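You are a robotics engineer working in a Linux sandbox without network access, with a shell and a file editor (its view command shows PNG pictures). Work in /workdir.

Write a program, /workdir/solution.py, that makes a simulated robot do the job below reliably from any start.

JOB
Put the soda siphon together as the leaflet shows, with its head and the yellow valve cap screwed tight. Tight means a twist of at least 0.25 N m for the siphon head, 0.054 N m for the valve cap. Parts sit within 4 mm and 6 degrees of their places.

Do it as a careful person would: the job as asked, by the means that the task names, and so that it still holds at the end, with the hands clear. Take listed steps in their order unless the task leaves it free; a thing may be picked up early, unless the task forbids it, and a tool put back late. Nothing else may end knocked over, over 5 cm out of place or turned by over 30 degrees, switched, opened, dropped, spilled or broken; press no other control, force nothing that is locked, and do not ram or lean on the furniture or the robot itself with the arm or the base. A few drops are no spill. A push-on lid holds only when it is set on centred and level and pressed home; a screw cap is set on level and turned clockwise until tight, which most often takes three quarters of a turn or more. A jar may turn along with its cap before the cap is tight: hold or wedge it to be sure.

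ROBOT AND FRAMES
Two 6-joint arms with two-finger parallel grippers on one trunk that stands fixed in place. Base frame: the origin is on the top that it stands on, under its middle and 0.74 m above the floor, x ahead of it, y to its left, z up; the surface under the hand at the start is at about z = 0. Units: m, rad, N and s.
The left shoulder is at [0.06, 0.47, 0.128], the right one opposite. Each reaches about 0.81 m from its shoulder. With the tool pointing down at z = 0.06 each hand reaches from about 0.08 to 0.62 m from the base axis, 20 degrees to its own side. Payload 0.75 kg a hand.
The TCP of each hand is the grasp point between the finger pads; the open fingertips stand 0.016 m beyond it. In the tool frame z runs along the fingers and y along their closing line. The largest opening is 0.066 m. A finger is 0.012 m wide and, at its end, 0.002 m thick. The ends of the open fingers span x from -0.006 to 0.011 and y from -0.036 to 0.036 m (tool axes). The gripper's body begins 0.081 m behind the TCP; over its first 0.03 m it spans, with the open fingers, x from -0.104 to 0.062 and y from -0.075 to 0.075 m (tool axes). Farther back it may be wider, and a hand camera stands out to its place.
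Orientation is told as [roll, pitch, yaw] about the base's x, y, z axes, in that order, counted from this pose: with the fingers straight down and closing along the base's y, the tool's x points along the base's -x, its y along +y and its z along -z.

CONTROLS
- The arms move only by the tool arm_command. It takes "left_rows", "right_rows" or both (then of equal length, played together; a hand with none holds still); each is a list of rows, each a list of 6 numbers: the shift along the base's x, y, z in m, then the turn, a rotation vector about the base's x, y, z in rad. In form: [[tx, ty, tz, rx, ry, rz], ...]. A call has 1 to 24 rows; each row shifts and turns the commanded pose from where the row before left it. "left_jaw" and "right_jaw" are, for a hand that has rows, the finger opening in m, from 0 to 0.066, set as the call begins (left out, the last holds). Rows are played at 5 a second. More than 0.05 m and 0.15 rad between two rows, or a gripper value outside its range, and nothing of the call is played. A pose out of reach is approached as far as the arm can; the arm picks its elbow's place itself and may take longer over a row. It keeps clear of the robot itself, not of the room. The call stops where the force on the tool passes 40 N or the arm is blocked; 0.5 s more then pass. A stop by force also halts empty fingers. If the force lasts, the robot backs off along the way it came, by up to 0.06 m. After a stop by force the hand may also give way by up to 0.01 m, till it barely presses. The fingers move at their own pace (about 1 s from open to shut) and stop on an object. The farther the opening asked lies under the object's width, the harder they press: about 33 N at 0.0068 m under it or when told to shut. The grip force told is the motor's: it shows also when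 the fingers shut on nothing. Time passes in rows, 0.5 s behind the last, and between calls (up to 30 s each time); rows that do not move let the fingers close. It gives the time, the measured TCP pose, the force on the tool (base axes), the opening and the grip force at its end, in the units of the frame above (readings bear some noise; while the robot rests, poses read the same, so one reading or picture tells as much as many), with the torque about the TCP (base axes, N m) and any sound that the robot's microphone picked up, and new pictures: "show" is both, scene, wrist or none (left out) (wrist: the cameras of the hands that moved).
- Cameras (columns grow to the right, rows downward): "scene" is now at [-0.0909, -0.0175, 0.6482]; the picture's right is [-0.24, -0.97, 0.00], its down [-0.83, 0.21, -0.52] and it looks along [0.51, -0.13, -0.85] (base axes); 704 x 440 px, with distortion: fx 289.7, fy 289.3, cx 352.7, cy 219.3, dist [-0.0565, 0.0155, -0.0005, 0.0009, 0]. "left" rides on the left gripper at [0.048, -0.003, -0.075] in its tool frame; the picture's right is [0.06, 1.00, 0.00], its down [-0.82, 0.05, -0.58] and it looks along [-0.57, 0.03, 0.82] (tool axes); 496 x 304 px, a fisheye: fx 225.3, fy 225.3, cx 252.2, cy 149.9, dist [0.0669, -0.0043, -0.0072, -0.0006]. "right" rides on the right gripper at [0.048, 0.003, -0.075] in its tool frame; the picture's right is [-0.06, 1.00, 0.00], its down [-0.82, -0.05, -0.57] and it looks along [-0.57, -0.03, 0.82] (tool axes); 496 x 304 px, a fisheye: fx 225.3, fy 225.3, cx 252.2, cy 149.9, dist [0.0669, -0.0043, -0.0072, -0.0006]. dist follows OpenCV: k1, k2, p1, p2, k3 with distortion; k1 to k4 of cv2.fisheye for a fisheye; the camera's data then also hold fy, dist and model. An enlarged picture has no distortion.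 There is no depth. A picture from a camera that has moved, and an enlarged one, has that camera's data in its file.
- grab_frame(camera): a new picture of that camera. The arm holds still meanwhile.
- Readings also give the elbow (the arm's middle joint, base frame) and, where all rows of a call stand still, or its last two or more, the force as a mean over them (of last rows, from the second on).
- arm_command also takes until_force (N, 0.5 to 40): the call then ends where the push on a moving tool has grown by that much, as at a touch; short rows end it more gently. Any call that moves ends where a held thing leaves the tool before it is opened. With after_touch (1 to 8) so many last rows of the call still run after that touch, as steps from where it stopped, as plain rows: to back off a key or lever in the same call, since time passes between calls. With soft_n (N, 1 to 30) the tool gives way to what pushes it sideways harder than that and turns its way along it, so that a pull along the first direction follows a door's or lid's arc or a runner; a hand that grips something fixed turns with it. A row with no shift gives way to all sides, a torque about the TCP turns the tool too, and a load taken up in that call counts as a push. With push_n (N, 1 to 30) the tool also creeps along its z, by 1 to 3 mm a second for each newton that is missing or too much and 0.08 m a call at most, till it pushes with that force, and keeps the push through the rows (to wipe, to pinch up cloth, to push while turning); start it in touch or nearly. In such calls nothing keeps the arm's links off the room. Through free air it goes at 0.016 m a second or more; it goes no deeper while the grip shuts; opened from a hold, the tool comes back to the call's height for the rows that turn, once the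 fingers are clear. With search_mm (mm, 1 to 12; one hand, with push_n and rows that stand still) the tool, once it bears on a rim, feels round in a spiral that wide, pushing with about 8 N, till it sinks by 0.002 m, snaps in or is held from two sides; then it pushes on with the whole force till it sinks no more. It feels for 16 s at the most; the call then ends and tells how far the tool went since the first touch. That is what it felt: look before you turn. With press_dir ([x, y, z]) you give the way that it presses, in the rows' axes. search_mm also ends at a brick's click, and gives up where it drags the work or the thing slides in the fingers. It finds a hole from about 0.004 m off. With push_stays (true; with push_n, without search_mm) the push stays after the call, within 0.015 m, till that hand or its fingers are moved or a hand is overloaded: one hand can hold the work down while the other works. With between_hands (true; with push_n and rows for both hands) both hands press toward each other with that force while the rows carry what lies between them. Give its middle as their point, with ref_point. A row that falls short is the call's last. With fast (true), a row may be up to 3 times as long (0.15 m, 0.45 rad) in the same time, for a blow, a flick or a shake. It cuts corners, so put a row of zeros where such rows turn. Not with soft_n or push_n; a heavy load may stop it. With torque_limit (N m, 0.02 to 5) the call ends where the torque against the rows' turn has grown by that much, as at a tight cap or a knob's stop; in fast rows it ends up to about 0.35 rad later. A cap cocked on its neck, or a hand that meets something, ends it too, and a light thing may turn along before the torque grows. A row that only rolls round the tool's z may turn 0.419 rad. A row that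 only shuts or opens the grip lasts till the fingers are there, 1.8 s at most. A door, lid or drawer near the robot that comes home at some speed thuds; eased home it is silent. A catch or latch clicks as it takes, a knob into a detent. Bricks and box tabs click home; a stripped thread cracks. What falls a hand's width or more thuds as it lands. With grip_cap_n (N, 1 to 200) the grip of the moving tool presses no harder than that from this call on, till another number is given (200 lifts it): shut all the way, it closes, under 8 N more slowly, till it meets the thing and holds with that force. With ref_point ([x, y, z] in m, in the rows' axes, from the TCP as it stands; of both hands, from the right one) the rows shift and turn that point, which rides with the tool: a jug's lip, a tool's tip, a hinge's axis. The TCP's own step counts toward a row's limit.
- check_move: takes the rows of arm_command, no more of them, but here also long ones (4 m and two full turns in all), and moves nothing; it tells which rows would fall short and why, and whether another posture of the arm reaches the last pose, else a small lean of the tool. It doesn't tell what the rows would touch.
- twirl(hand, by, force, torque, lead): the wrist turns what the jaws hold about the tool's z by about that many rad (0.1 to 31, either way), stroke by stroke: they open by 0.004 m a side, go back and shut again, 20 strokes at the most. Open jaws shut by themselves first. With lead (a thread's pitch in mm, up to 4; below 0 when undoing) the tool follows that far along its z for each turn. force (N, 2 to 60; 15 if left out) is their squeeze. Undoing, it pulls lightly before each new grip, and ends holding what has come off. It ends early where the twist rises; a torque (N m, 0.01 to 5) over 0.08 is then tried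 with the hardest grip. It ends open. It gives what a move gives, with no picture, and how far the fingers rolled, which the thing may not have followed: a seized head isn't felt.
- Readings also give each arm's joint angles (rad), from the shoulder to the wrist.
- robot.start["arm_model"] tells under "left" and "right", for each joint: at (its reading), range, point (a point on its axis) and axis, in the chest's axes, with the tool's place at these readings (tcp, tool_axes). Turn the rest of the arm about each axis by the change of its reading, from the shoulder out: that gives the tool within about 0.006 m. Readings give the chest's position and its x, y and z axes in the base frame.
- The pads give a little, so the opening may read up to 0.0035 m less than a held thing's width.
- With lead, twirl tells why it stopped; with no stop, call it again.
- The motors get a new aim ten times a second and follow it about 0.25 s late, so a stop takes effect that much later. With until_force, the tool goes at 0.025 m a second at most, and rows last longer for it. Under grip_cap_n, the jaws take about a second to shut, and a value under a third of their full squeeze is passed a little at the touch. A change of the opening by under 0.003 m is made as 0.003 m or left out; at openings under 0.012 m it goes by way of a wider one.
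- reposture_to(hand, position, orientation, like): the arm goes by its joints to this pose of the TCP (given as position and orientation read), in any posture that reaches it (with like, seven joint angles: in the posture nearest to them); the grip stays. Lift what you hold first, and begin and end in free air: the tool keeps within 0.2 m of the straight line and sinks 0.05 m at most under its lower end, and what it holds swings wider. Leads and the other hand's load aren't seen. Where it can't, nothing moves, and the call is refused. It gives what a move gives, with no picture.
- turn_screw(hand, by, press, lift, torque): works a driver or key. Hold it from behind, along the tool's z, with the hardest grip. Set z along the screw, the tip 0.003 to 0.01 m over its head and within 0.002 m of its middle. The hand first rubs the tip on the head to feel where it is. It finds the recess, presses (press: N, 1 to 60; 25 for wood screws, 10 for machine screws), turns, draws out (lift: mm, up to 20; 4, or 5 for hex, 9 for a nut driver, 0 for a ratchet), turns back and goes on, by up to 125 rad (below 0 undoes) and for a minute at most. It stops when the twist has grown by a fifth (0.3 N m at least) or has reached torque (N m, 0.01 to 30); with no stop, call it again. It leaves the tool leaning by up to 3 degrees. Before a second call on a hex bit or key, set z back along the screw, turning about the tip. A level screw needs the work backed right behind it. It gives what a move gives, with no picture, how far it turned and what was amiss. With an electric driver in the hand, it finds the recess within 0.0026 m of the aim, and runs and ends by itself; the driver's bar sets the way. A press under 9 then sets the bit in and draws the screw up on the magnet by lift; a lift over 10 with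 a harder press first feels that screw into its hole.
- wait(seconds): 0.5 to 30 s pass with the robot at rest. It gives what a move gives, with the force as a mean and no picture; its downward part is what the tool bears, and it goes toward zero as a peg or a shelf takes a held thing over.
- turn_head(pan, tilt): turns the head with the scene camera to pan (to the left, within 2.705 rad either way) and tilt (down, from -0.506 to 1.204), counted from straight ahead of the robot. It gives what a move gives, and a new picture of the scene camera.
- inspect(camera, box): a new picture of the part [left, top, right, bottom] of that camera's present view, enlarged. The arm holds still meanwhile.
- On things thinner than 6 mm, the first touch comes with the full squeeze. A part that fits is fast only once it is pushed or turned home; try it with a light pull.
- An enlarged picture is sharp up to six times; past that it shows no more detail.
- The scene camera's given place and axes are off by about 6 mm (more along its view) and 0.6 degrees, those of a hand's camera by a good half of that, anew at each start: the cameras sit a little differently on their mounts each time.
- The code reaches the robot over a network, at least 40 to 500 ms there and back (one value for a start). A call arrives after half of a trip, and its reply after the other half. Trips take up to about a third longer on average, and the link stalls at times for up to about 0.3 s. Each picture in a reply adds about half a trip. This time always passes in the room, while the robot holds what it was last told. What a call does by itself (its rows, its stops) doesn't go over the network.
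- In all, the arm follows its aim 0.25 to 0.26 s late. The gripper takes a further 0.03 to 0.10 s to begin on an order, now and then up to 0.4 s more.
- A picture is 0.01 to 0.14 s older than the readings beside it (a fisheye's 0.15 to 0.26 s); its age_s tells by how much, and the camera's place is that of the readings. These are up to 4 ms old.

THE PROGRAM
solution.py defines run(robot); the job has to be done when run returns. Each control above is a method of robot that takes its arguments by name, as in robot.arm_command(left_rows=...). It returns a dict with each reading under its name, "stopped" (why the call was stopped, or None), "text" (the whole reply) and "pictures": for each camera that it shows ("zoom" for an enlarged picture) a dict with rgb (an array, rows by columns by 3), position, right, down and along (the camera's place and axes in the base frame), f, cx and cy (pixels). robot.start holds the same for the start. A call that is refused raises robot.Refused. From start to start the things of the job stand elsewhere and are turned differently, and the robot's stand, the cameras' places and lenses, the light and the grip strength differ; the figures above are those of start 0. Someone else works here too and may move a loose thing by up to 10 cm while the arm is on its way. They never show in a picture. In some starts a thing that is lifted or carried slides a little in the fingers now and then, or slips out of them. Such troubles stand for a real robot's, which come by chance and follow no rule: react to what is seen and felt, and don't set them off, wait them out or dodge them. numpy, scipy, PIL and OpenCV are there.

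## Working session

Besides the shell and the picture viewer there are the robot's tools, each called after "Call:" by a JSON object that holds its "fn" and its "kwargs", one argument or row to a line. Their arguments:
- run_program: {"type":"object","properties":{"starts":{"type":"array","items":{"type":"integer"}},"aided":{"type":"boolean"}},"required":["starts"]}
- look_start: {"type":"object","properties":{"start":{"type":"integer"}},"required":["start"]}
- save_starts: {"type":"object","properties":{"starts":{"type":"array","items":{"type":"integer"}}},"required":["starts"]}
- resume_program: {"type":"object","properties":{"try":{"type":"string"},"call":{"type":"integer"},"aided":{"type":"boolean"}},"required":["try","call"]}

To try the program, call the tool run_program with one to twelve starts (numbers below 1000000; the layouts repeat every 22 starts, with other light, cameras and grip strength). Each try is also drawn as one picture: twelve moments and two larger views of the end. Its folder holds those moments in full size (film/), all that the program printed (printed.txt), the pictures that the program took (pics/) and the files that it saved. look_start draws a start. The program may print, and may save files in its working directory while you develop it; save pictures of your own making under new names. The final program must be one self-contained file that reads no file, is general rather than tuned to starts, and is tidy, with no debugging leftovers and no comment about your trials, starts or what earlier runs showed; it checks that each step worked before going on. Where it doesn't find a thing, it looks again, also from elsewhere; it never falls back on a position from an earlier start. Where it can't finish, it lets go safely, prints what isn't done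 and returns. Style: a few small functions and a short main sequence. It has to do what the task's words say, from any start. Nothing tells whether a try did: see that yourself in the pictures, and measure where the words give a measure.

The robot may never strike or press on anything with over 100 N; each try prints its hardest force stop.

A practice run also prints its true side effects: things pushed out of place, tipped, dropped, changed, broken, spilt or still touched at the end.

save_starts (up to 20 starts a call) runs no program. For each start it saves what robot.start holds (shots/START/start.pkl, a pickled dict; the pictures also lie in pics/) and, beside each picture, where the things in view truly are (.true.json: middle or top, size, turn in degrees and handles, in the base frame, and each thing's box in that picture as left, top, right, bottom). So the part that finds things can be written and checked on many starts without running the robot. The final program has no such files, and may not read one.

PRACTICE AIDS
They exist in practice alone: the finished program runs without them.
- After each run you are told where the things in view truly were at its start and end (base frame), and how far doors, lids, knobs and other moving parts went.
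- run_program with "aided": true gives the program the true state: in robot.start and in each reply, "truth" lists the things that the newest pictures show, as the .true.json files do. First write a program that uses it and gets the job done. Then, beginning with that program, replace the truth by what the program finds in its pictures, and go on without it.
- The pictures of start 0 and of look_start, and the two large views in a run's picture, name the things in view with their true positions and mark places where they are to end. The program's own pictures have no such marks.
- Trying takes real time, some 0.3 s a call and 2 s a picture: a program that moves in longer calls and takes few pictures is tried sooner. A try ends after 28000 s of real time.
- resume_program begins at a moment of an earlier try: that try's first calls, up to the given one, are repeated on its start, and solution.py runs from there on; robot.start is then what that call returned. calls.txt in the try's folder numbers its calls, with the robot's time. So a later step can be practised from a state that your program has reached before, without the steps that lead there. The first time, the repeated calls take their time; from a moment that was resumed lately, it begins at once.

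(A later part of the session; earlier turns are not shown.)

```bash
cd /workdir; cat src/d_cell.py
```

```text
# ---------------------------------------------------------------- the things of the job

def column(heights, radius):
    return [(0, 0, z, radius) for z in heights]


SPOUT = (-21, 0, 46.8), (-36, 0, 48.8), (-43, 0, 47), (-48.2, 0, 40.3), (-54, 0, 26)

# What a thing is like. Lengths are in its own frame, whose origin is the middle of the face that it sits on.
#   shape, balls: its outline, and balls (mm) that cover it
#   level, sunk, slot: the height of its origin as it stands ready, the height under which the drying block hides it,
#       and its place along that block
#   falls, rests: how else it may come to lie, as its tilt and its roll about its own axis (degrees),
#       and the tilts in which it may be put down
#   tint, mark: its colour, and the height and radius of the patch that shows it
#   pad, hold, width, force, tilts: the point of the tool that takes it, at what height, how wide it is there,
#       how hard it may be squeezed, and the tilts of the tool that suit
#   flank, holds: the height at which it is taken when it lies, and the heights that serve only to put it down again
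#   seat, entry, lifts: the height of its place in the siphon, how far over that it first meets the part below,
#       and the heights over that place by which it is lowered
#   pitch, torque: for a threaded part, its thread's pitch and the twist that it is tightened with
KINDS = {
    'bottle': dict(
        shape=Shape([(0, 0), (46, 0, 'cs'), (46, 15, 'cs'), (46, 134.5, 's'), (42, 146, 's'), (35.3, 154, 's'),
                     (22, 172, 's'), (18.6, 180, 's'), (18.5, 186, 'cs'), (18.5, 209), (19, 209, 's'), (19, 220),
                     (18, 222, 'c'), (15, 222, 'c'), (13.5, 220.5, 'c'), (13.5, 170), (0, 170)]),
        balls=column((12, 40, 68, 96, 122), 49) + column((160,), 32) + column((190, 210), 20),
        tint=(-1, 0, 1), mark=(0.11, 0.045), pad=(0, 0, 0.006), hold=0.186, width=0.037, tilts=(-1.57, -1.65, -1.5)),
    'neck sleeve': dict(
        shape=Shape([(9.4, -48), (9.4, -50, 'c'), (11.8, -50), (12.8, -49, 'cs'), (12.8, 0), (17.5, 0, 'cs'), (17.5, 5, 'c'),
                     (10.6, 5, 'c'), (9.4, 3.8, 'c'), (9.4, -50)]),
        balls=column((-5,), 18) + column((-35,), 15), level=0.056, sunk=-0.022, slot=0.07,
        falls=[(84.5, 0), (0, 0), (180, 0)], rests=(84.5, 0), tint=(-0.5, 0, 1), mark=(0.005, 0.0175),
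        pad=(0.002, 0, 0.009), hold=0.0025, width=0.035, flank=-0.018, holds=(-0.0225, -0.01, -0.04),
        tilts=(0.6, 0.5, 0.7, 0.8, 0.9), seat=0.222, entry=0.05, lifts=(0.038, 0.007)),
    'sealing ring': dict(
        shape=Shape([(4.7, 0), (4.7, -6, 'c'), (8.7, -6, 'c'), (8.7, 0), (17.5, 0, 'cs'), (17.5, 8, 'c'), (6.2, 8, 'c'),
                     (4.7, 6.5, 'c'), (4.7, 0)]),
        balls=column((4,), 18), level=0.034, sunk=0., slot=0., falls=[(0, 0), (180, 0), (90, 0)], rests=(0, 90),
        tint=(1, -1, 0), mark=(0.008, 0.0175), pad=(0.005, 0, 0.012), hold=0.007, width=0.034, force=8, holds=(0.003,),
        tilts=(0.5, 0.6, 0.7, 0.8), seat=0.227, entry=0.006, lifts=(0.002,)),
    'riser tube': dict(
        shape=Shape([(0, -190.5), (4, -190.5, 'cs'), (4, 0), (9, 0, 'cs'), (8.9, 13.5, 'c'), (2.5, 13.5, 'c'), (0, 13.5)]),
        balls=column(range(5, -190, -21), 10), level=0.1965, sunk=-0.1625, slot=-0.07,
        falls=[(88.5, 0), (80, 0), (101, 0), (113, 0)], rests=(88.5,), tint=(-0.6, 0, 1), mark=(0.011, 0.009),
        pad=(0.002, 0, 0.009), hold=0.007, width=0.018, holds=(-0.07, -0.02, -0.12, -0.17),
        tilts=(0.9, 0.8, 0.7, 1.0, 1.1, 1.2, 1.3), seat=0.235, entry=0.1905, lifts=(0.178, 0.11, 0.04, 0.007)),
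    'siphon head': dict(
        shape=Shape([(19.5, 0), (24.8, 0, 'cs'), (24.8, 29.2, 'c'), (21.5, 29.2, 'cs'), (21.5, 45, 'c'), (20.1, 52, 'o'),
                     (10.9, 60, 'c'), (4.9, 60, 's'), (4.9, 69.8), (3.9, 71, 'c'), (0, 71), (0, 42), (19.5, 42)],
                    bars=[*([(start, end, 5.4)] for start, end in zip(SPOUT, SPOUT[1:])),
                          [((21, y, z), (51, y, z2), 1.2) for y in (-5.7, 5.7) for z, z2 in ((47.5, 38.6), (51.7, 44))]]),
        balls=column((22, 50), 25) + [(42, 0, 46, 16), (-46, 0, 36, 18)], falls=[*product([102], (78, 94, 110, -78, -94, -110))],
        rests=(0, 102), tint=(-1, 0, 0.7), mark=(0.035, 0.025), hold=0.014, width=0.0496, flank=0.021,
        holds=(0.022, 0.01, 0.066), tilts=(0., 0.6, 0.9), seat=0.2055, entry=0.044, lifts=(0.036, 0.02, 0.007), pitch=0.0025, torque=0.47),
    'valve cap': dict(
        shape=Shape([(5, 14), (5, 0, 'c'), (9.85, 0, 'cs'), (9.9, 16.5, 'o'), (9.72, 17.22, 'o'), (9.21, 17.76, 'o'), (8.4, 18, 'o'),
                     (0, 18), (0, 14), (5, 14)]),
        balls=column((10,), 12), falls=[(90, 0), (180, 0)], rests=(0, 90),
        tint=(0, 0.9, -1), mark=(0.012, 0.009), hold=0.008, width=0.02, force=22, holds=(0.009,),
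        tilts=(0., 0.6, 0.9), seat=0.266, entry=0.011, lifts=(0.002,), pitch=0.00125, torque=0.15)}


class Thing(Body):
    """A thing of the job. It rests with its direction `up` on top, or rides on a parent (a hand or the bottle).
    `held` is the height at which a hand has it or is about to take it."""

    level, up, falls, pad, force, holds, held, pitch = 0., Z, (), (0, 0, 0.012), 200, (), 0., 0.

    def __init__(self, name):
        self.name, self.pose, self.parent, self.local, self.handled, self.fitted = name, None, None, None, False, False
        vars(self).update(KINDS[name])
        self.opening, self.flank = min(OPEN, self.width + 0.031), KINDS[name].get('flank', self.hold)

    def attach(self, parent):
        self.parent, self.local = parent, parent and parent.pose.inv() @ self.pose

    def follow(self):
        if self.parent:
            self.pose = self.parent.pose @ self.local

    def upright(self, position, up=Z):
        return Pose(self.pose.moved(turn=arc(self.pose.R @ up, Z)).R, position)

    def is_loose(self):
        """Whether it is neither in the drying block, nor in a hand, nor on the bottle."""
        return self.sunk == -1 and not self.parent

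    def depth(self, up):
        """How far it reaches under its origin with that direction of its own on top."""
        return np.max(self.shape.corners @ [norm(up[:2]), -up[2]])

    def unrest(self, cosines):
        """How far each of the tilts with these cosines is from the nearest one in which it may be put down."""
        return np.abs(np.subtract.outer(np.arccos(0.999*cosines), np.radians(self.rests))).min(-1)

    def prior(self, doubt):
        """Where it is expected, and the covariance of that."""
        if self.parent and not self.fitted:
            return self.pose, self.play(0.03*doubt, 0.06*doubt, 0.1*doubt)
        play = self.play([4*MM, 4*MM, 0.3*MM], 0.01 if self.fitted else 0.004, 0.3)
        return self.upright([*self.pose.p[:2], self.level], self.up), play + spread(0, norm(self.up[:2])*np.r_[.03, .03, .3])

    def twins(self, fallen):
        """Twins that stand as it stood at first, or that have fallen, in every turn, with their marks over the origin."""
        for tilt, roll in self.falls if fallen else [(0, 0)]:
            for spin in SPINS[:1 if self.shape.round and not tilt % 180 else None]:
                twin, R = copy(self), Rotation.from_euler('ZYZ', [spin, *np.radians([tilt, roll])]).as_matrix()
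                twin.up, twin.sunk = R[2], -1. if fallen else KINDS[self.name].get('sunk', -1.)
                twin.level = self.depth(R[2]) if fallen else KINDS[self.name].get('level', 0.)
                yield twin.at(Pose(R, [*-self.mark[0]*R[:2, 2], twin.level]))


# ---------------------------------------------------------------- seeing and moving in the cell

WIDE, FAIR, CLOSE = 1., 0.35, 0.18
SPINS = np.radians(np.arange(0, 360, 10))
MAST = [(0.01, 0, 0, 0.055), *((0.01 - 0.2*z, 0, z, 0.035) for z in np.arange(0.05, 0.6, 0.05))]
BASE = [(0, 0, 0.09, 0.065), (-0.11, 0, 0, 0.06), *((0.07*np.cos(a), 0.07*np.sin(a), z, 0.045) for a in SPINS[::4] for z in (0, 0.05))]
ROBOT = np.vstack([MAST, *(np.add(BASE, (0.06, y, 0, 0)) for y in (0.47, -0.47))])
LEAFLET = np.array([(0.25 + 0.5*z, y, z, 0.03) for y in np.arange(-0.65, -0.09, 0.05) for z in np.arange(0, 0.26, 0.05)])
TABLE_TOP = (0.2, 0, -1000, 1000)
BLOCK, BLOCK_SIZE = [*product(np.linspace(-92, 92, 9), (-27, 0, 27), [14], [20])], np.array([0.105, 0.04, 0.034])
BENDS = np.sin(np.pi*np.outer(np.linspace(0, 1, 40), range(1, 6)))/np.arange(1, 6)**1.5
ROWS_PER_RAD = np.array([14, 14, 12, 10, 10, 9])


def squeeze(margin, enough, power=4):
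    return np.maximum(1 - margin/enough, 0)**power


def gaps(balls, obstacles):
    """How far each of the balls is from the nearest obstacle."""
    lots = np.array_split(balls[..., :3].reshape(-1, 3), 1 + balls.size//2000)
    nearest = np.concatenate([(cdist(lot, obstacles[:, :3]) - obstacles[:, 3]).min(1) for lot in lots])
    return nearest.reshape(balls.shape[:-1]) - balls[..., 3]


class Cell:
    """The robot and what is known of the things before it."""

    def __init__(self, robot):
        self.robot, self.things = robot, [Thing(name) for name in KINDS]
        self.bottle, self.block, self.dice = self.things[0], Pose(p=-Z), np.random.default_rng(0)
        self.snags, self.dead_ends = [], 0
        self.left, self.right = self.arms = Arm(robot, 'left'), Arm(robot, 'right')
        self.scene = Camera(robot, 'scene', robot.turn_head(pan=0., tilt=1.15)['pictures']['scene'])

    def other(self, arm):
        return self.left if arm.side == 'right' else self.right

    def shift_bottle(self, shift):
        self.bottle.pose = self.bottle.pose.moved(shift)
        for thing in self.things:
            thing.follow()

    def place_block(self):
        """Lays the drying block under the parts that stand in it."""
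        racked = [thing for thing in self.things if thing.pose and thing.sunk > -1]
        if racked:
            x, y, _ = racked[0].pose.p - racked[-1].pose.p if len(racked) > 1 else self.block.R[:, 0]
            self.block = Pose(rotation(np.arctan2(y, x)*Z), racked[-1].pose.p*[1, 1, 0]) @ Pose(p=-racked[-1].slot*X)

    def subject(self, camera, thing):
        """The thing amid all that may hide it from the camera."""
        others = [(other.parent or other, other) for other in self.things if other is not thing and other.pose]
        others += [(arm, body) for arm in self.arms for body in arm.blockers()[:2 if arm.camera is camera else None]]
        group = None if thing.parent in self.arms and thing.parent.camera is camera else thing.parent or thing
        return thing.amid(*([body for owner, body in others if (owner is group) == mate] for mate in (False, True)))

    def observe(self, cameras, things, points, radius, doubt):
        """Looks at the points with each camera, and makes all poses agree with where the things show.

        doubt tells how far off the poses may be, as a share of the worst. Gives the pairs of view and thing seen."""
        reply, matches = self.robot.wait(seconds=0.5), []
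        priors = {self.scene: (self.scene.pose, spread(0.006, 0.01)*doubt**4)}
        for arm in self.arms:
            arm.read(reply)
            priors[arm.camera] = arm.camera.pose, arm.camera_doubt()*doubt**2
        views = [view for camera in cameras if (view := camera.zoom(np.array(points), radius + 0.025*doubt))]
        for reach, thing in product((doubt, CLOSE), things):
            seen, found = [(match.view, match.body) for match in matches], []
            for view in (view for view in views if (view, thing) not in seen):
                wide = CLOSE if (view, thing.parent) in seen else reach
                lean = (0.03 + 0.06*wide)*(2 if thing.parent else 1)
                found.append(search(view, self.subject(view.eye, thing), 0.025*wide, lean))
            for match in sorted((m for m in found if m.score > SURE), key=lambda m: -m.score*len(m.points)):
                priors.setdefault(thing, thing.prior(doubt))
                matches = merge(matches, match._replace(body=thing), priors)
            for other in set(self.things) - set(priors):
                other.follow()
        for thing in things:
            thing.attach(thing.parent)
        for arm in self.arms:
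            arm.believe_camera()
        return [(match.view, match.body) for match in matches]

    def grounded(self, twin, ray):
        """Slides a twin along a line of sight till it rests on the drying block or else on the table."""
        for twin.level in (twin.level + BLOCK_SIZE[2]*twin.is_loose(), twin.level):
            twin.pose = twin.pose.moved(ray*(twin.level - twin.pose.p[2])/ray[2])
            if np.all(np.abs(self.block.inv()(twin.pose(np.mean(twin.balls, 0)[2]*MM*Z))[:2]) < BLOCK_SIZE[:2]):
                break
        return twin

    def spot(self, camera, twins, screens):
        """The best match for any of the twins of a thing on the patches of its colour."""
        best, thing, (height, radius) = NO_MATCH, twins[0], twins[0].mark
        spots = camera.patches(thing.tint, thing.pose(height*Z)[2], radius)
        for spot in [spot for spot in spots if not camera.screened(spot, screens)][:10]:
            if best.score < 0.6 and (view := camera.zoom(spot - np.outer([-1, 0, 1], max(height - 0.04, 0)*Z), radius + 0.045)):
                trials = [(score, twin, pose) for twin in twins
                          for score, pose in scatter(view, twin.at(twin.pose.moved(spot*[1, 1, 0])), 0.035, 0, 2, 4)]
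                leaders = {(*twin.up.round(2), round(np.sign(pose.R[0, 0])*twin.up[2])): (twin, pose)
                           for _, twin, pose in sorted(trials, key=lambda trial: trial[0])}
                for twin, pose in leaders.values():
                    twin = self.grounded(twin.at(pose), pose(height*Z) - camera.pose.p)
                    if not camera.screened(twin.pose(height*Z), screens):
                        best = better(best, search(view, twin, 0.015, 0.08))
        return best

    def locate(self, camera, thing):
        """Looks for a thing as it stood at first and, where it may have fallen, lying; gives whether it was found."""
        screens = np.vstack([ROBOT[ROBOT[:, 2] < 0.38], *self.balls_of_things([thing])])*[1, 1, 1, 0.6]
        screens = np.vstack([screens, LEAFLET[LEAFLET[:, 1] < -0.22] + [0.1, 0, 0, 0.006]])
        subject = self.subject(camera, thing)
        best = self.spot(camera, [*subject.twins(False)], screens)
        if thing.falls and (thing.handled or best.score < SURE):
            best = better(best, self.spot(camera, [*subject.twins(True)], screens))
        if best.score > SURE:
            thing.pose, thing.up, thing.level, thing.sunk = best.body.pose, best.body.up, best.body.level, best.body.sunk
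            for _ in range(3):
                adjust([best._replace(body=thing)], {thing: thing.prior(WIDE)})
        return best.score > SURE

    def balls_of_things(self, ignore):
        return [placed(thing.pose, thing.balls) for thing in self.things if thing.pose and thing not in ignore]

    def clutter(self, ignore):
        """Balls that cover what stands on the table."""
        return np.vstack([ROBOT, LEAFLET, placed(self.block, BLOCK), *self.balls_of_things(ignore)])

    def obstacles(self, arm, ignore=(), with_other=True):
        other = self.other(arm)
        clutter = self.clutter([self.left.load, self.right.load, *ignore])
        return np.vstack([TABLE_TOP, clutter, *other.balls(other.joints[None])[:with_other]])

    def strain(self, arm, postures, obstacles):
        """How near each posture comes to obstacles, to the joints' limits and to a straight elbow or wrist,
        and how high it holds a load."""
        room = np.c_[postures - arm.offset - LIMITS[0], LIMITS[1] - postures + arm.offset, postures[:, [2, 4]] - 0.2]
        balls = arm.balls(postures)
        gap, height = gaps(balls, obstacles), balls[:, -1, 2]*bool(arm.load)
        return (3*squeeze(gap, 0.04) + 1000*np.maximum(-gap, 0)).sum(1) + 3*squeeze(room, 0.2).sum(1) + 6*height**2

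    def awkward(self, arm, poses, obstacles):
        """How ill each of the tool poses is suited for fine work."""
        q = np.array([arm.solve(pose) for pose in poses])
        wrists, fingers = (np.array([pose.p - back*pose.z for pose in poses]) - arm.shoulder for back in (0.2, 0.02))
        beyond = np.maximum(norm(wrists) - 0.6, 0) + np.maximum(0.143 - norm(fingers[:, :2]), 0)
        bends = 4*squeeze(q[:, 2], 1, 2) + 3*squeeze(q[:, 4], 0.6, 2) + 0.02*q[:, 3]**2 + 0.05*(q[:, 3] - arm.q[3])**2
        return self.strain(arm, q, obstacles) + bends + 2000*beyond

    def route(self, arm, end, obstacles):
        """Joint angles on a way to these: the straight one, bent by ever finer trials till it keeps clear."""
        straight, mean, size = np.linspace(arm.joints, end, len(BENDS)), np.zeros((5, 6)), np.full((5, 6), 0.6)
        for count in [400] + [100]*24:
            bends = self.dice.normal(mean, size, (count, 5, 6))
            bends[0] = mean
            routes = straight + BENDS @ bends
            strains = self.strain(arm, routes.reshape(-1, 6), obstacles).reshape(count, -1)
            costs = ((strains + 0.03)*norm(np.gradient(routes, axis=1)*ROWS_PER_RAD)).sum(1)
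            best = bends[np.argsort(costs)[:10]]
            mean, size = best.mean(0), 0.6*size + 0.4*best.std(0)
        return routes[costs.argmin()]

    def travel(self, arm, goal):
        obstacles = self.obstacles(arm)
        route = self.route(arm, arm.solve(goal), obstacles)
        room = gaps(arm.balls(route), obstacles).min(1)
        if room.min() < min(room[0], room[-1], 0.012) - 0.004:
            raise Setback(f'the {arm.side} arm finds no clear way')
        way = np.cumsum(norm(np.diff(route, axis=0, prepend=route[:1])*ROWS_PER_RAD))
        arm.follow(np.transpose([np.interp(eased(way[-1])*way[-1], way, angles) for angles in route.T]))
        if norm(arm.pose.p - goal.p) > 0.02:
            raise Setback(f'the {arm.side} arm does not reach its place')

    def park(self, arm):
        goal = Pose(tool_axes(0, -0.1), [0.27, 0.45, 0.27] if arm is self.left else [0.22, -0.45, 0.33])
        if norm(arm.pose.p - goal.p) > 0.03:
            self.travel(arm, goal)
```

```bash
cd /workdir; cat src/e_job.py
```

```text
# ---------------------------------------------------------------- taking and placing

TILTS = -0.7, -0.45, -0.2, 0., 0.25, 0.5, 0.75, 0.95  # the tilts of the tool that the table allows
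SIDEWAYS = 1.2, 1.4, 1.6, -1.2, -1.4, -1.6, -1.8  # tilts of the tool against the axis of a part that lies
DETOUR = 18  # the cost of putting a part down and taking it anew

# A way to take a part: the tool's pose in the part's frame, the height at which it holds the part,
# and whether the part can go on to its seat like that.
Grip = namedtuple('Grip', 'cost arm pose hold proper')


def grip_pose(part, hold, axes):
    """The tool's pose in the part's frame."""
    return Pose(axes, hold*Z - axes @ part.pad)


def backed(pose, distance):
    return pose.moved(distance*(0.2*Z - pose.z))


def seat_of(part, below):
    """Where a part's origin belongs, on the axis of a thing below it."""
    return below.pose((part.seat - below.level)*Z)


def rise(part):
    return part.pose.p[2] - part.seat


def overreach(cell, places):
    """By how much a bottle at these places would be too far for the right hand to work on its top."""
    return norm((places - cell.right.shoulder)[..., :2]) - 0.435


def can_turn(cell, arm, part, grip):
    """Whether an arm can screw a part on with that grip."""
    return part.pitch > 0 and arm is cell.right and grip.z[2] < -0.985 and overreach(cell, cell.bottle.pose.p) < 0.003


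def placing(cell, arm, part, below, grip):
    """The best way round to hold a part over its seat: its cost, and the part's pose on the seat."""
    seats, obstacles = [Pose(rotation(spin*Z), seat_of(part, below)) for spin in SPINS], cell.obstacles(arm, [part], False)
    costs = sum(cell.awkward(arm.bare(part.width), [seat.moved(lift*Z) @ grip for seat in seats], obstacles)
                for lift in (last_lift(part, grip(part.pad)[2]) + 0.005, part.entry + 0.015))
    if can_turn(cell, arm, part, grip):
        costs += [2*abs(arm.solve(seat @ grip)[5] + STROKE) for seat in seats]
    return costs.min(), seats[costs.argmin()]


def last_lift(part, hold):
    """The height over its seat at which a part is let go: more, where the fingers are under the face that it sits on."""
    return part.lifts[-1] if hold > -0.005 else 0.016 - hold


def proper_grips(cell, arm, part, below):
    """Grips with which a part can go on to its seat; with nothing named below it, grips to work it where it is."""
    upright = part.up[2] > 0.9
    hold, tilts = (part.hold, part.tilts) if upright else (part.flank, SIDEWAYS)
    for rank, tilt in enumerate(tilts[:1 if part.pitch and not below else None]):
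        grips, cost = [grip_pose(part, hold, tool_axes(spin, tilt)) for spin in SPINS], 0.1*rank
        if below and not can_turn(cell, arm, part, grips[0]):
            cost += placing(cell, arm, part, below, grips[0])[0] + (20 if part.pitch else 6*(arm is cell.right))
        for spin, grip in zip(SPINS, grips):
            at_lever = 32*np.sin(spin)**4 + 2*np.sin(spin)**2 if upright and not part.shape.round else 0
            if upright or part.pose.R[2] @ grip.z < -0.55:
                yield Grip(cost + at_lever, arm, grip, hold, True)


def makeshift_grips(arm, part):
    """Grips from above that serve to move a part to a free place, and to turn it to one of its resting tilts."""
    uprights = np.array([tool_axes(0, tilt)[2] for tilt in TILTS])
    for (rank, hold), spin, tilt, lean in product(enumerate(part.holds), SPINS, TILTS, (0, -0.3, 0.3)):
        axes = part.pose.R.T @ tool_axes(spin, tilt) @ rotation(lean*X)
        missing, skew = part.unrest(uprights @ axes[2]).min(), abs(axes[2, 1])
        span = np.max(np.minimum(np.abs(part.shape.corners - [0, hold]), 0.035) @ [np.sqrt(abs(1 - skew**2)), skew])
        cost = DETOUR + rank + 20*missing + 10*skew**2 + 1000*max(span - part.opening/2 + 0.002, 0)
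        yield Grip(cost, arm, grip_pose(part, hold, axes), hold, False)


def rated(cell, part, grips):
    """One arm's grips, each lifted clear of what the part rests on, and with the cost of getting there added."""
    arm, floor, poses, costs = grips[0].arm, part.pose.p[2] - part.depth(part.pose.R[2]), [], []
    for grip in grips:
        pose = part.pose @ grip.pose
        lift = max(floor + 0.0015 + abs(pose.R[2, 1])*part.opening/2 - pose(FINGER[:4]*MM)[:, 2].min(), 0)
        snagged = sum(squeeze(norm(pose.p - snag.p)/0.04 + norm((pose.R - snag.R).ravel()), 1, 1) for snag in cell.snags)
        poses.append(pose.moved(lift*Z))
        costs.append(grip.cost + 30*pose.R[2, 1]**2 + 800*lift + 30*snagged)
    obstacles = cell.obstacles(arm, [part], with_other=part is cell.bottle)
    costs += sum(cell.awkward(arm.bare(part.opening), [backed(pose, back) for pose in poses], obstacles) for back in (0, .03, .06))
    return [grip._replace(cost=cost, pose=part.pose.inv() @ pose) for grip, cost, pose in zip(grips, costs, poses)]


def choose_grip(cell, arms, part, below=None):
    """The best proper grip for any of these arms, unless a loose part is so hard to take that a makeshift one pays."""
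    proper = [grips for arm in arms if (grips := [*proper_grips(cell, arm, part, below)])]
    least = min((grip.cost for grips in proper for grip in grips), default=0)
    options = [grip._replace(cost=grip.cost - least) for grips in proper for grip in rated(cell, part, grips)]
    if part.holds and part.is_loose() and all(grip.cost > DETOUR for grip in options):
        options += [grip for arm in arms for grip in rated(cell, part, [*makeshift_grips(arm, part)])]
    say('grips', round(least, 1), [(g.arm.side, round(g.cost, 1), g.hold, g.proper, round(np.arccos(-0.999*g.pose.z[2])*np.sign(-g.pose.R[2, 0]), 1)) for a in arms for p in (1, 0) for g in sorted((o for o in options if o.arm is a and o.proper == p), key=lambda o: o.cost)[:1]])
    return min(options, key=lambda grip: grip.cost)


def look_at(cell, arm, part, doubt):
    points = part.pose(np.outer([part.held, min(part.shape.height - 0.015, part.held + 0.045)], Z))
    if not cell.observe([arm.camera], [part], points, min(part.shape.radius + 0.014, 0.033), doubt):
        if doubt == WIDE:
            raise Setback(f'the {part.name} is not where it was seen')
        look_at(cell, arm, part, WIDE)


def grasp(cell, part, grip):
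    """Closes in on a part under the hand's camera and takes hold of it. A grip that fails is remembered as a snag."""
    arm, part.held = grip.arm, grip.hold
    cell.snags.append(part.pose @ grip.pose)
    arm.jaws(part.opening)
    cell.travel(arm, backed(part.pose @ grip.pose, 0.065 if part.pose.p[2] < 0.25 else 0.028))
    for back, doubt, step in ((0.025, WIDE, 7*MM), (0., FAIR, 3*MM), (0., CLOSE, 3*MM)):
        look_at(cell, arm, part, doubt)
        if arm.glide(backed(part.pose @ grip.pose, back), step=step, give=6*MM + step) > 0.01:
            raise Setback(f'the hand does not get to the {part.name}')
    clamp(arm, part, part.width - 0.0065 if grip.hold == part.hold else EMPTY)
    cell.snags.pop()


def clamp(arm, part, least):
    arm.jaws(0., grip_cap_n=part.force)
    if arm.width < least:
        raise Setback(f'the fingers missed the {part.name}')


def let_go(arm, part, distance):
    arm.jaws(min(OPEN, arm.width + 0.019))
    arm.load, part.squash = None, np.eye(3)
    arm.move(backed(arm.pose, distance))


def fetch(cell, part, below):
    """Lifts a part from where it is; gives the arm that has it."""
    if part.parent in cell.arms:
        return part.parent
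    grip = choose_grip(cell, cell.arms, part, below)
    if part.is_loose() and (part.pitch or grip.cost > 10) and make_room(cell, part):
        grip = choose_grip(cell, cell.arms, part, below)
    if grip.cost > 150:
        cell.dead_ends += 1
        raise Setback(f'no hand can get at the {part.name}')
    arm, depth = grip.arm, part.entry - rise(part) if part.parent else part.sunk + part.depth(Z)
    cell.park(cell.other(arm))
    grasp(cell, part, grip)
    part.attach(arm)
    if part.name == 'sealing ring':
        part.squash = np.eye(3) - min(1 - (arm.width + 0.0004)/0.035, 0.2)*np.outer(part.local.R[1], part.local.R[1])
    arm.load, part.sunk, part.handled = part, -1., True
    if arm.glide(arm.pose.moved((max(depth, 0) + 0.015)*Z), step=5*MM, give=0.015) > 0.007:
        raise Setback(f'the {part.name} does not come up')
    seen = attempt(look_at, cell, arm, part, FAIR)
    if not grip.proper:
        put_down(cell, arm)
    if not (seen and grip.proper):
        raise Setback(f'the {part.name} has to be taken anew')
    return arm


def put_down(cell, arm):
    """Lowers the part in the hand onto a free place till it touches, as near to a resting tilt as the hand allows."""
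    part, grip, obstacles = arm.load, arm.load.local.inv(), cell.obstacles(arm)
    rests = [Pose(R, part.depth(R[2])*Z) for R in (tool_axes(0, tilt) @ part.local.R for tilt in np.arange(-1.2, 1.2, 0.03))]
    rest = min(rests, key=lambda pose: part.unrest(pose.z[2]) - 100*min(*placed(pose @ grip, HAND_BALLS) @ [0, 0, 1, -1], 0))
    places = np.repeat([*product(np.arange(0.1, 0.4, 0.04), np.arange(-0.32, 0.33, 0.04), [0])], 18, axis=0)
    poses = [Pose(rotation(spin*Z), place) @ rest @ grip for place, spin in zip(places, np.resize(SPINS[::2], len(places)))]
    costs = sum(cell.awkward(arm, [pose.moved(lift*Z) for pose in poses], obstacles) for lift in (0.015, 0.06))
    costs += 30*squeeze(gaps(np.c_[places, 0*costs], cell.clutter([part])), 0.13, 2) + 3*norm(places - part.pose.p)
    cell.travel(arm, poses[costs.argmin()].moved(0.06*Z))
    arm.glide(poses[costs.argmin()].moved(-0.006*Z), step=4*MM, give=6*MM)
    part.pose = part.parent = None
    let_go(arm, part, 0.05)


def watch(cell, arm, hand, tilt):
    """Sets an arm's camera to look at the bottle's neck from the side, clear of the other hand at that pose."""
    other = cell.other(arm)
    obstacles = np.vstack([cell.obstacles(arm), other.balls(other.solve(hand)[None])[0]])
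    poses = [Pose(tool_axes(spin, tilt), cell.bottle.pose.p + 0.28*Z) for spin in SPINS]
    poses = [pose.moved(-0.12*unit(pose.z*[1, 1, 0])) for pose in poses]
    arm.jaws(OPEN)
    cell.travel(arm, poses[np.argmin(cell.awkward(arm, poses, obstacles) + [0.3*abs(pose.z @ hand.z - 0.5) for pose in poses])])
    if not cell.observe([arm.camera], [cell.bottle], cell.bottle.pose([0.2*Z]), 0.05, WIDE):
        raise Setback('the bottle is not where it was seen')


def line_up(cell, arm, part, below, lift, doubt):
    """Looks from all sides; gives the tool's pose, and the point to steer, for the part at lift over its seat."""
    cameras, things = [arm.camera, cell.other(arm).camera, cell.scene], [*dict.fromkeys([cell.bottle, below, part])]
    mouth = seat_of(part, below) + (part.entry - part.depth(Z))*Z
    seen = cell.observe(cameras, things, [mouth - 0.015*Z, mouth + 0.025*Z], 0.035, doubt)
    together = any((view, part) in seen and thing is not part for view, thing in seen)
    if not together and rise(part) > part.entry:
        if doubt == WIDE:
            raise Setback(f'no camera shows the {part.name} over the {below.name}')
        return line_up(cell, arm, part, below, lift, WIDE)
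    goal = part.upright(seat_of(part, below if part.entry - lift < 0.03 else cell.bottle) + lift*Z)
    return goal @ part.local.inv(), part.local(-min(part.entry, lift)*Z)


def set_on(cell, arm, part, below):
    """Carries the held part to the bottle and lowers it into its place, watched by the other hand's camera."""
    grip = part.local.inv()
    seat = placing(cell, arm, part, below, grip)[1]
    cell.travel(arm, seat.moved((part.entry + (0.016 if part.pitch else 0.03))*Z) @ grip)
    watch(cell, cell.other(arm), seat @ grip, -1.9 if part.pitch else 0.7)
    look_at(cell, arm, part, FAIR)
    arm.move(line_up(cell, arm, part, below, part.entry + 0.012, WIDE)[0])
    arm.glide(*line_up(cell, arm, part, below, part.entry + 0.006, FAIR))
    for lift in (*part.lifts[:-1], last_lift(part, part.held)):
        step = (3 if part.entry - lift < 0.02 or part.pitch else 6)*MM
        arm.glide(*line_up(cell, arm, part, below, lift, CLOSE), step=step, give=3*MM + step)
    line_up(cell, arm, part, below, lift, CLOSE)
    if rise(part) > lift + (0.007 if part.pitch else 0.0025):
        raise Setback(f'the {part.name} does not go down into its place')


def expect_seated(cell, part, below):
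    part.pose, part.up, part.squash = part.upright(seat_of(part, below)), Z, np.eye(3)
    part.attach(cell.bottle)


def shows_on_bottle(cell, part, below):
    cameras = [cell.left.camera, cell.right.camera, cell.scene]
    seen = cell.observe(cameras, [*dict.fromkeys([cell.bottle, below, part])], part.pose([0*Z]), 0.04, WIDE)
    return any(thing is part for _, thing in seen) and rise(part) > -0.0026


def is_seated(cell, part):
    error = part.pose - part.upright(seat_of(part, cell.bottle))
    say('seated', error[:3]*1e3, error[3:])
    return norm(error[:3]*[1, 1, 1.4]) < 0.0036 and norm(error[3:]) < 0.08


def stack(cell, part, below):
    arm = fetch(cell, part, below)
    set_on(cell, arm, part, below)
    expect_seated(cell, part, below)
    let_go(arm, part, 0.04)


# ---------------------------------------------------------------- screwing

STROKE = 2.8


def hold_bottle(cell):
    grasp(cell, cell.bottle, choose_grip(cell, [cell.left], cell.bottle))


def make_room(cell, part):
    """If need be, carries the bottle to a free place close by where a hand can get at a loose part or else where
    the right hand can work on the bottle's top; gives whether it did."""
    bottle, arm = cell.bottle, cell.left
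    shifts = np.array(sorted(product(*[np.linspace(-0.15, 0.15, 61)]*2, [0]), key=norm))
    places, loose = bottle.pose.p + shifts, cell.clutter([thing for thing in cell.things if thing is bottle or thing.parent])
    fault = overreach(cell, places) if part.parent else 0.133 - norm((places - part.pose.p)[:, :2])
    room = [gaps(np.c_[places - back*shifts + 0.03*Z, 0*fault + 0.046], loose) for back in (0, 0.5)]
    costs = 30*np.maximum(fault + 0.012, 0) + 6*norm(shifts) + (places[:, 0] < 0.125) + (room[0] < 0.02) + 3*(np.minimum(*room) < 0)
    shift = shifts[costs.argmin()]
    if fault[0] < 0 or not shift.any():
        return False
    cell.park(cell.right)
    hold_bottle(cell)
    start = arm.pose
    arm.glide(start.moved(0.01*Z), give=0.03)
    arm.glide(start.moved(0.01*Z + shift), step=5*MM, give=0.03)
    arm.glide(start.moved(shift - 0.001*Z))
    cell.shift_bottle(shift)
    let_go(arm, bottle, 0.06)
    return True


def wind_back(arm, part):
    """Lets go of a threaded part, turns the hand back as far as it can, over a lever if there is one, and grips anew."""
    start = Pose(rotation(arc(arm.pose.z, -Z)) @ arm.pose.R, part.pose.p + (part.hold + part.pad[2])*Z)
    angles = np.linspace(arm.q[5] + STROKE, -1, 70)
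    angle = next(a for a in angles if part.shape.round or abs(part.pose.R[:, 0] @ start.R @ rotation(-a*Z) @ Y) < 0.5)
    goal = start @ Pose(rotation(-angle*Z))
    arm.jaws(min(OPEN, part.width + 0.018))
    if not part.shape.round:
        arm.move(start.moved(0.052*Z), 0.012)
    arm.roll(-angle, 0.125)
    if not part.shape.round:
        arm.move(goal.moved(0.008*Z), 0.012)
    arm.glide(goal)
    clamp(arm, part, part.width - 0.0065)


def twist(arm):
    return arm.reply[arm.side + '_wrist_torque'][2]


def pull_tight(arm, part):
    """Goes on turning in small steps; gives whether the twist came up to the part's torque."""
    twists = [0, 0, 0]
    while len(twists) < 27 and arm.aim[5] < STROKE + 0.15 and np.mean(twists[-3:]) < part.torque:
        arm.drive([arm.aim + np.r_[np.zeros(5), 0.007 + 0.04*part.torque]]*2)
        twists.append(twist(arm))
    say(f'pull q6 {arm.q[5]:.3f}', twists)
    return np.mean(twists[-3:]) >= part.torque


def stroke(arm, part):
    """Turns a threaded part as far as the wrist goes; gives whether it got tight."""
    while (angle := min(STROKE - arm.aim[5], 1.9)) > 0.01:
        free = arm.roll(angle, 0.08, part.pitch*angle/(2*np.pi), torque_limit=0.03 + 0.3*part.torque)
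        say(f'roll q6 {arm.q[5]:.3f} lag {arm.aim[5]-arm.q[5]:.3f} T {twist(arm)}', free)
        if (not free or twist(arm) > 0.11 + 0.3*part.torque) and pull_tight(arm, part):
            return True
    return False


def tighten(cell, arm, part, below):
    for count in range(10):
        if count or norm(arc(arm.pose.z, -Z)) > 0.06:
            wind_back(arm, part)
        angle, height, held = arm.q[5], rise(part), arm.pose.inv() @ part.pose
        tight = stroke(arm, part)
        height = 0 if tight else max(height - part.pitch*(arm.q[5] - angle)/(2*np.pi), 0)
        cell.shift_bottle((arm.pose(held.p) - seat_of(part, below))*[1, 1, 0])
        part.pose = part.at(arm.pose @ held).upright(seat_of(part, below) + height*Z)
        part.attach(cell.bottle)
        tell(cell, part)
        if tight:
            return
    raise Setback(f'the {part.name} does not get tight')


def start_thread(cell, part, below):
    """Sets a threaded part on its thread; gives whether the hand still holds it and can turn it."""
    arm = fetch(cell, part, below)
    ready = can_turn(cell, arm, part, part.local.inv())
    set_on(cell, arm, part, below)
    arm.load, part.up = None, Z
    part.attach(cell.bottle)
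    if not ready:
        let_go(arm, part, 0.05)
    return ready


def screw(cell, part, below):
    arm = cell.right
    if part.parent is cell.bottle or not start_thread(cell, part, below):
        make_room(cell, part)
        cell.park(cell.left)
        grasp(cell, part, choose_grip(cell, [arm], part))
    hold_bottle(cell)
    checkpoint(cell, 'held')
    tighten(cell, arm, part, below)
    let_go(arm, part, 0.02 if part.shape.round else 0.055)
    let_go(cell.left, cell.bottle, 0.07)


# ---------------------------------------------------------------- finding things, and getting over setbacks

def attempt(action, *arguments):
    """Does something; gives whether it went through."""
    try:
        action(*arguments)
        return True
    except Setback as setback:
        say('SETBACK', setback)
        print(f'Setback: {setback}.')
        return False


def get_ready(cell):
    for arm in cell.arms:
        arm.move(Pose(DOWN, arm.pose.p - 0.03*X + 0.03*np.sign(arm.shoulder[1])*Y), 0.02)
        cell.park(arm)
        arm.calibrate()


def back_off(cell):
    """Gets both hands clear of everything; a part that is still held stays in the hand."""
    reply = cell.robot.wait(seconds=2)
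    for arm in cell.right, cell.left:
        arm.read(reply)
        if (part := arm.load) and arm.width < EMPTY:
            arm.load, over_bottle = None, norm((part.pose.p - cell.bottle.pose.p)[:2]) < 0.08
            expect_seated(cell, part, cell.bottle)
            if not over_bottle:
                part.pose = part.parent = None
        if arm.load:
            arm.glide(arm.pose.moved(np.clip(part.seat + part.entry + 0.012 - part.pose.p[2], 0, part.entry + 0.012)*Z), step=6*MM)
        elif gaps(np.r_[arm.pose.p, 0][None], cell.obstacles(arm))[0] < 0.012:
            arm.jaws(OPEN)
            arm.move(backed(arm.pose, 0.04))
    for arm in cell.arms:
        cell.park(arm)
        arm.offset = np.zeros(6)


def clear_hands(cell):
    back_off(cell)
    for arm in cell.arms:
        if arm.load:
            put_down(cell, arm)
            cell.park(arm)


def seek(cell, thing):
    for arm, spin in product(cell.arms, (0, 1.5, -1.5)):
        if not arm.load:
            cell.travel(arm, Pose(tool_axes(spin, 0), [0.15, 0.55*arm.shoulder[1], 0.3]))
            found = cell.locate(arm.camera, thing)
            cell.park(arm)
            if found:
                return
    cell.dead_ends += 1
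    raise Setback(f'the {thing.name} is nowhere to be seen')


def find(cell, thing, needed):
    """Finds a thing on the table with the scene camera or, if it is needed now, also with the hands' cameras."""
    if not (thing.pose and cell.observe([cell.scene], [thing], thing.pose([thing.mark[0]*Z]), 2*thing.mark[1], WIDE)):
        if not cell.locate(cell.scene, thing) and needed:
            seek(cell, thing)
    cell.shift_bottle(0)


def survey(cell, part, below):
    """Starts over: frees the hands, unless the part is still well held, and finds everything anew."""
    slid = part.parent in cell.arms and part.parent.width > EMPTY and not attempt(look_at, cell, part.parent, part, FAIR)
    (clear_hands if slid else back_off)(cell)
    find(cell, cell.bottle, True)
    if part.parent is cell.bottle:
        expect_seated(cell, part, below)
        watch(cell, cell.left, cell.right.pose, -1.9)
        if not shows_on_bottle(cell, part, below):
            part.pose = part.parent = None
        cell.park(cell.left)
    for thing in sorted(cell.things[1:], key=lambda thing: -thing.level - thing.shape.height):
        if not thing.parent:
            find(cell, thing, thing is part)
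    cell.place_block()


def fit_part(cell, part, below, afresh):
    if afresh or not (cell.bottle.pose and part.pose):
        survey(cell, part, below)
    if part.pitch:
        screw(cell, part, below)
    elif not (part.parent is cell.bottle and is_seated(cell, part)):
        stack(cell, part, below)
    if not (shows_on_bottle(cell, part, below) and is_seated(cell, part)):
        raise Setback(f'the {part.name} is not seen in its place')
    part.pose, part.level, part.fitted = part.upright([*part.pose.p[:2], part.seat]), part.seat, True
    part.attach(cell.bottle)


def run(robot):
    cell = restore(robot, STATE) if STATE else Cell(robot)
    bottle, sleeve, ring, tube, head, cap = cell.things
    if not STATE:
        any(attempt(get_ready, cell) for _ in range(2))
    for part, below in ((sleeve, bottle), (ring, sleeve), (tube, ring), (head, bottle), (cap, head))[STEPS]:
        checkpoint(cell, part.name)
        if not any(attempt(fit_part, cell, part, below, number > 0) for number in range(10) if cell.dead_ends < 2):
            print('Not fitted:', ', '.join(thing.name for thing in cell.things[1:] if not thing.fitted))
            break
    any(attempt(clear_hands, cell) for _ in range(2))
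```

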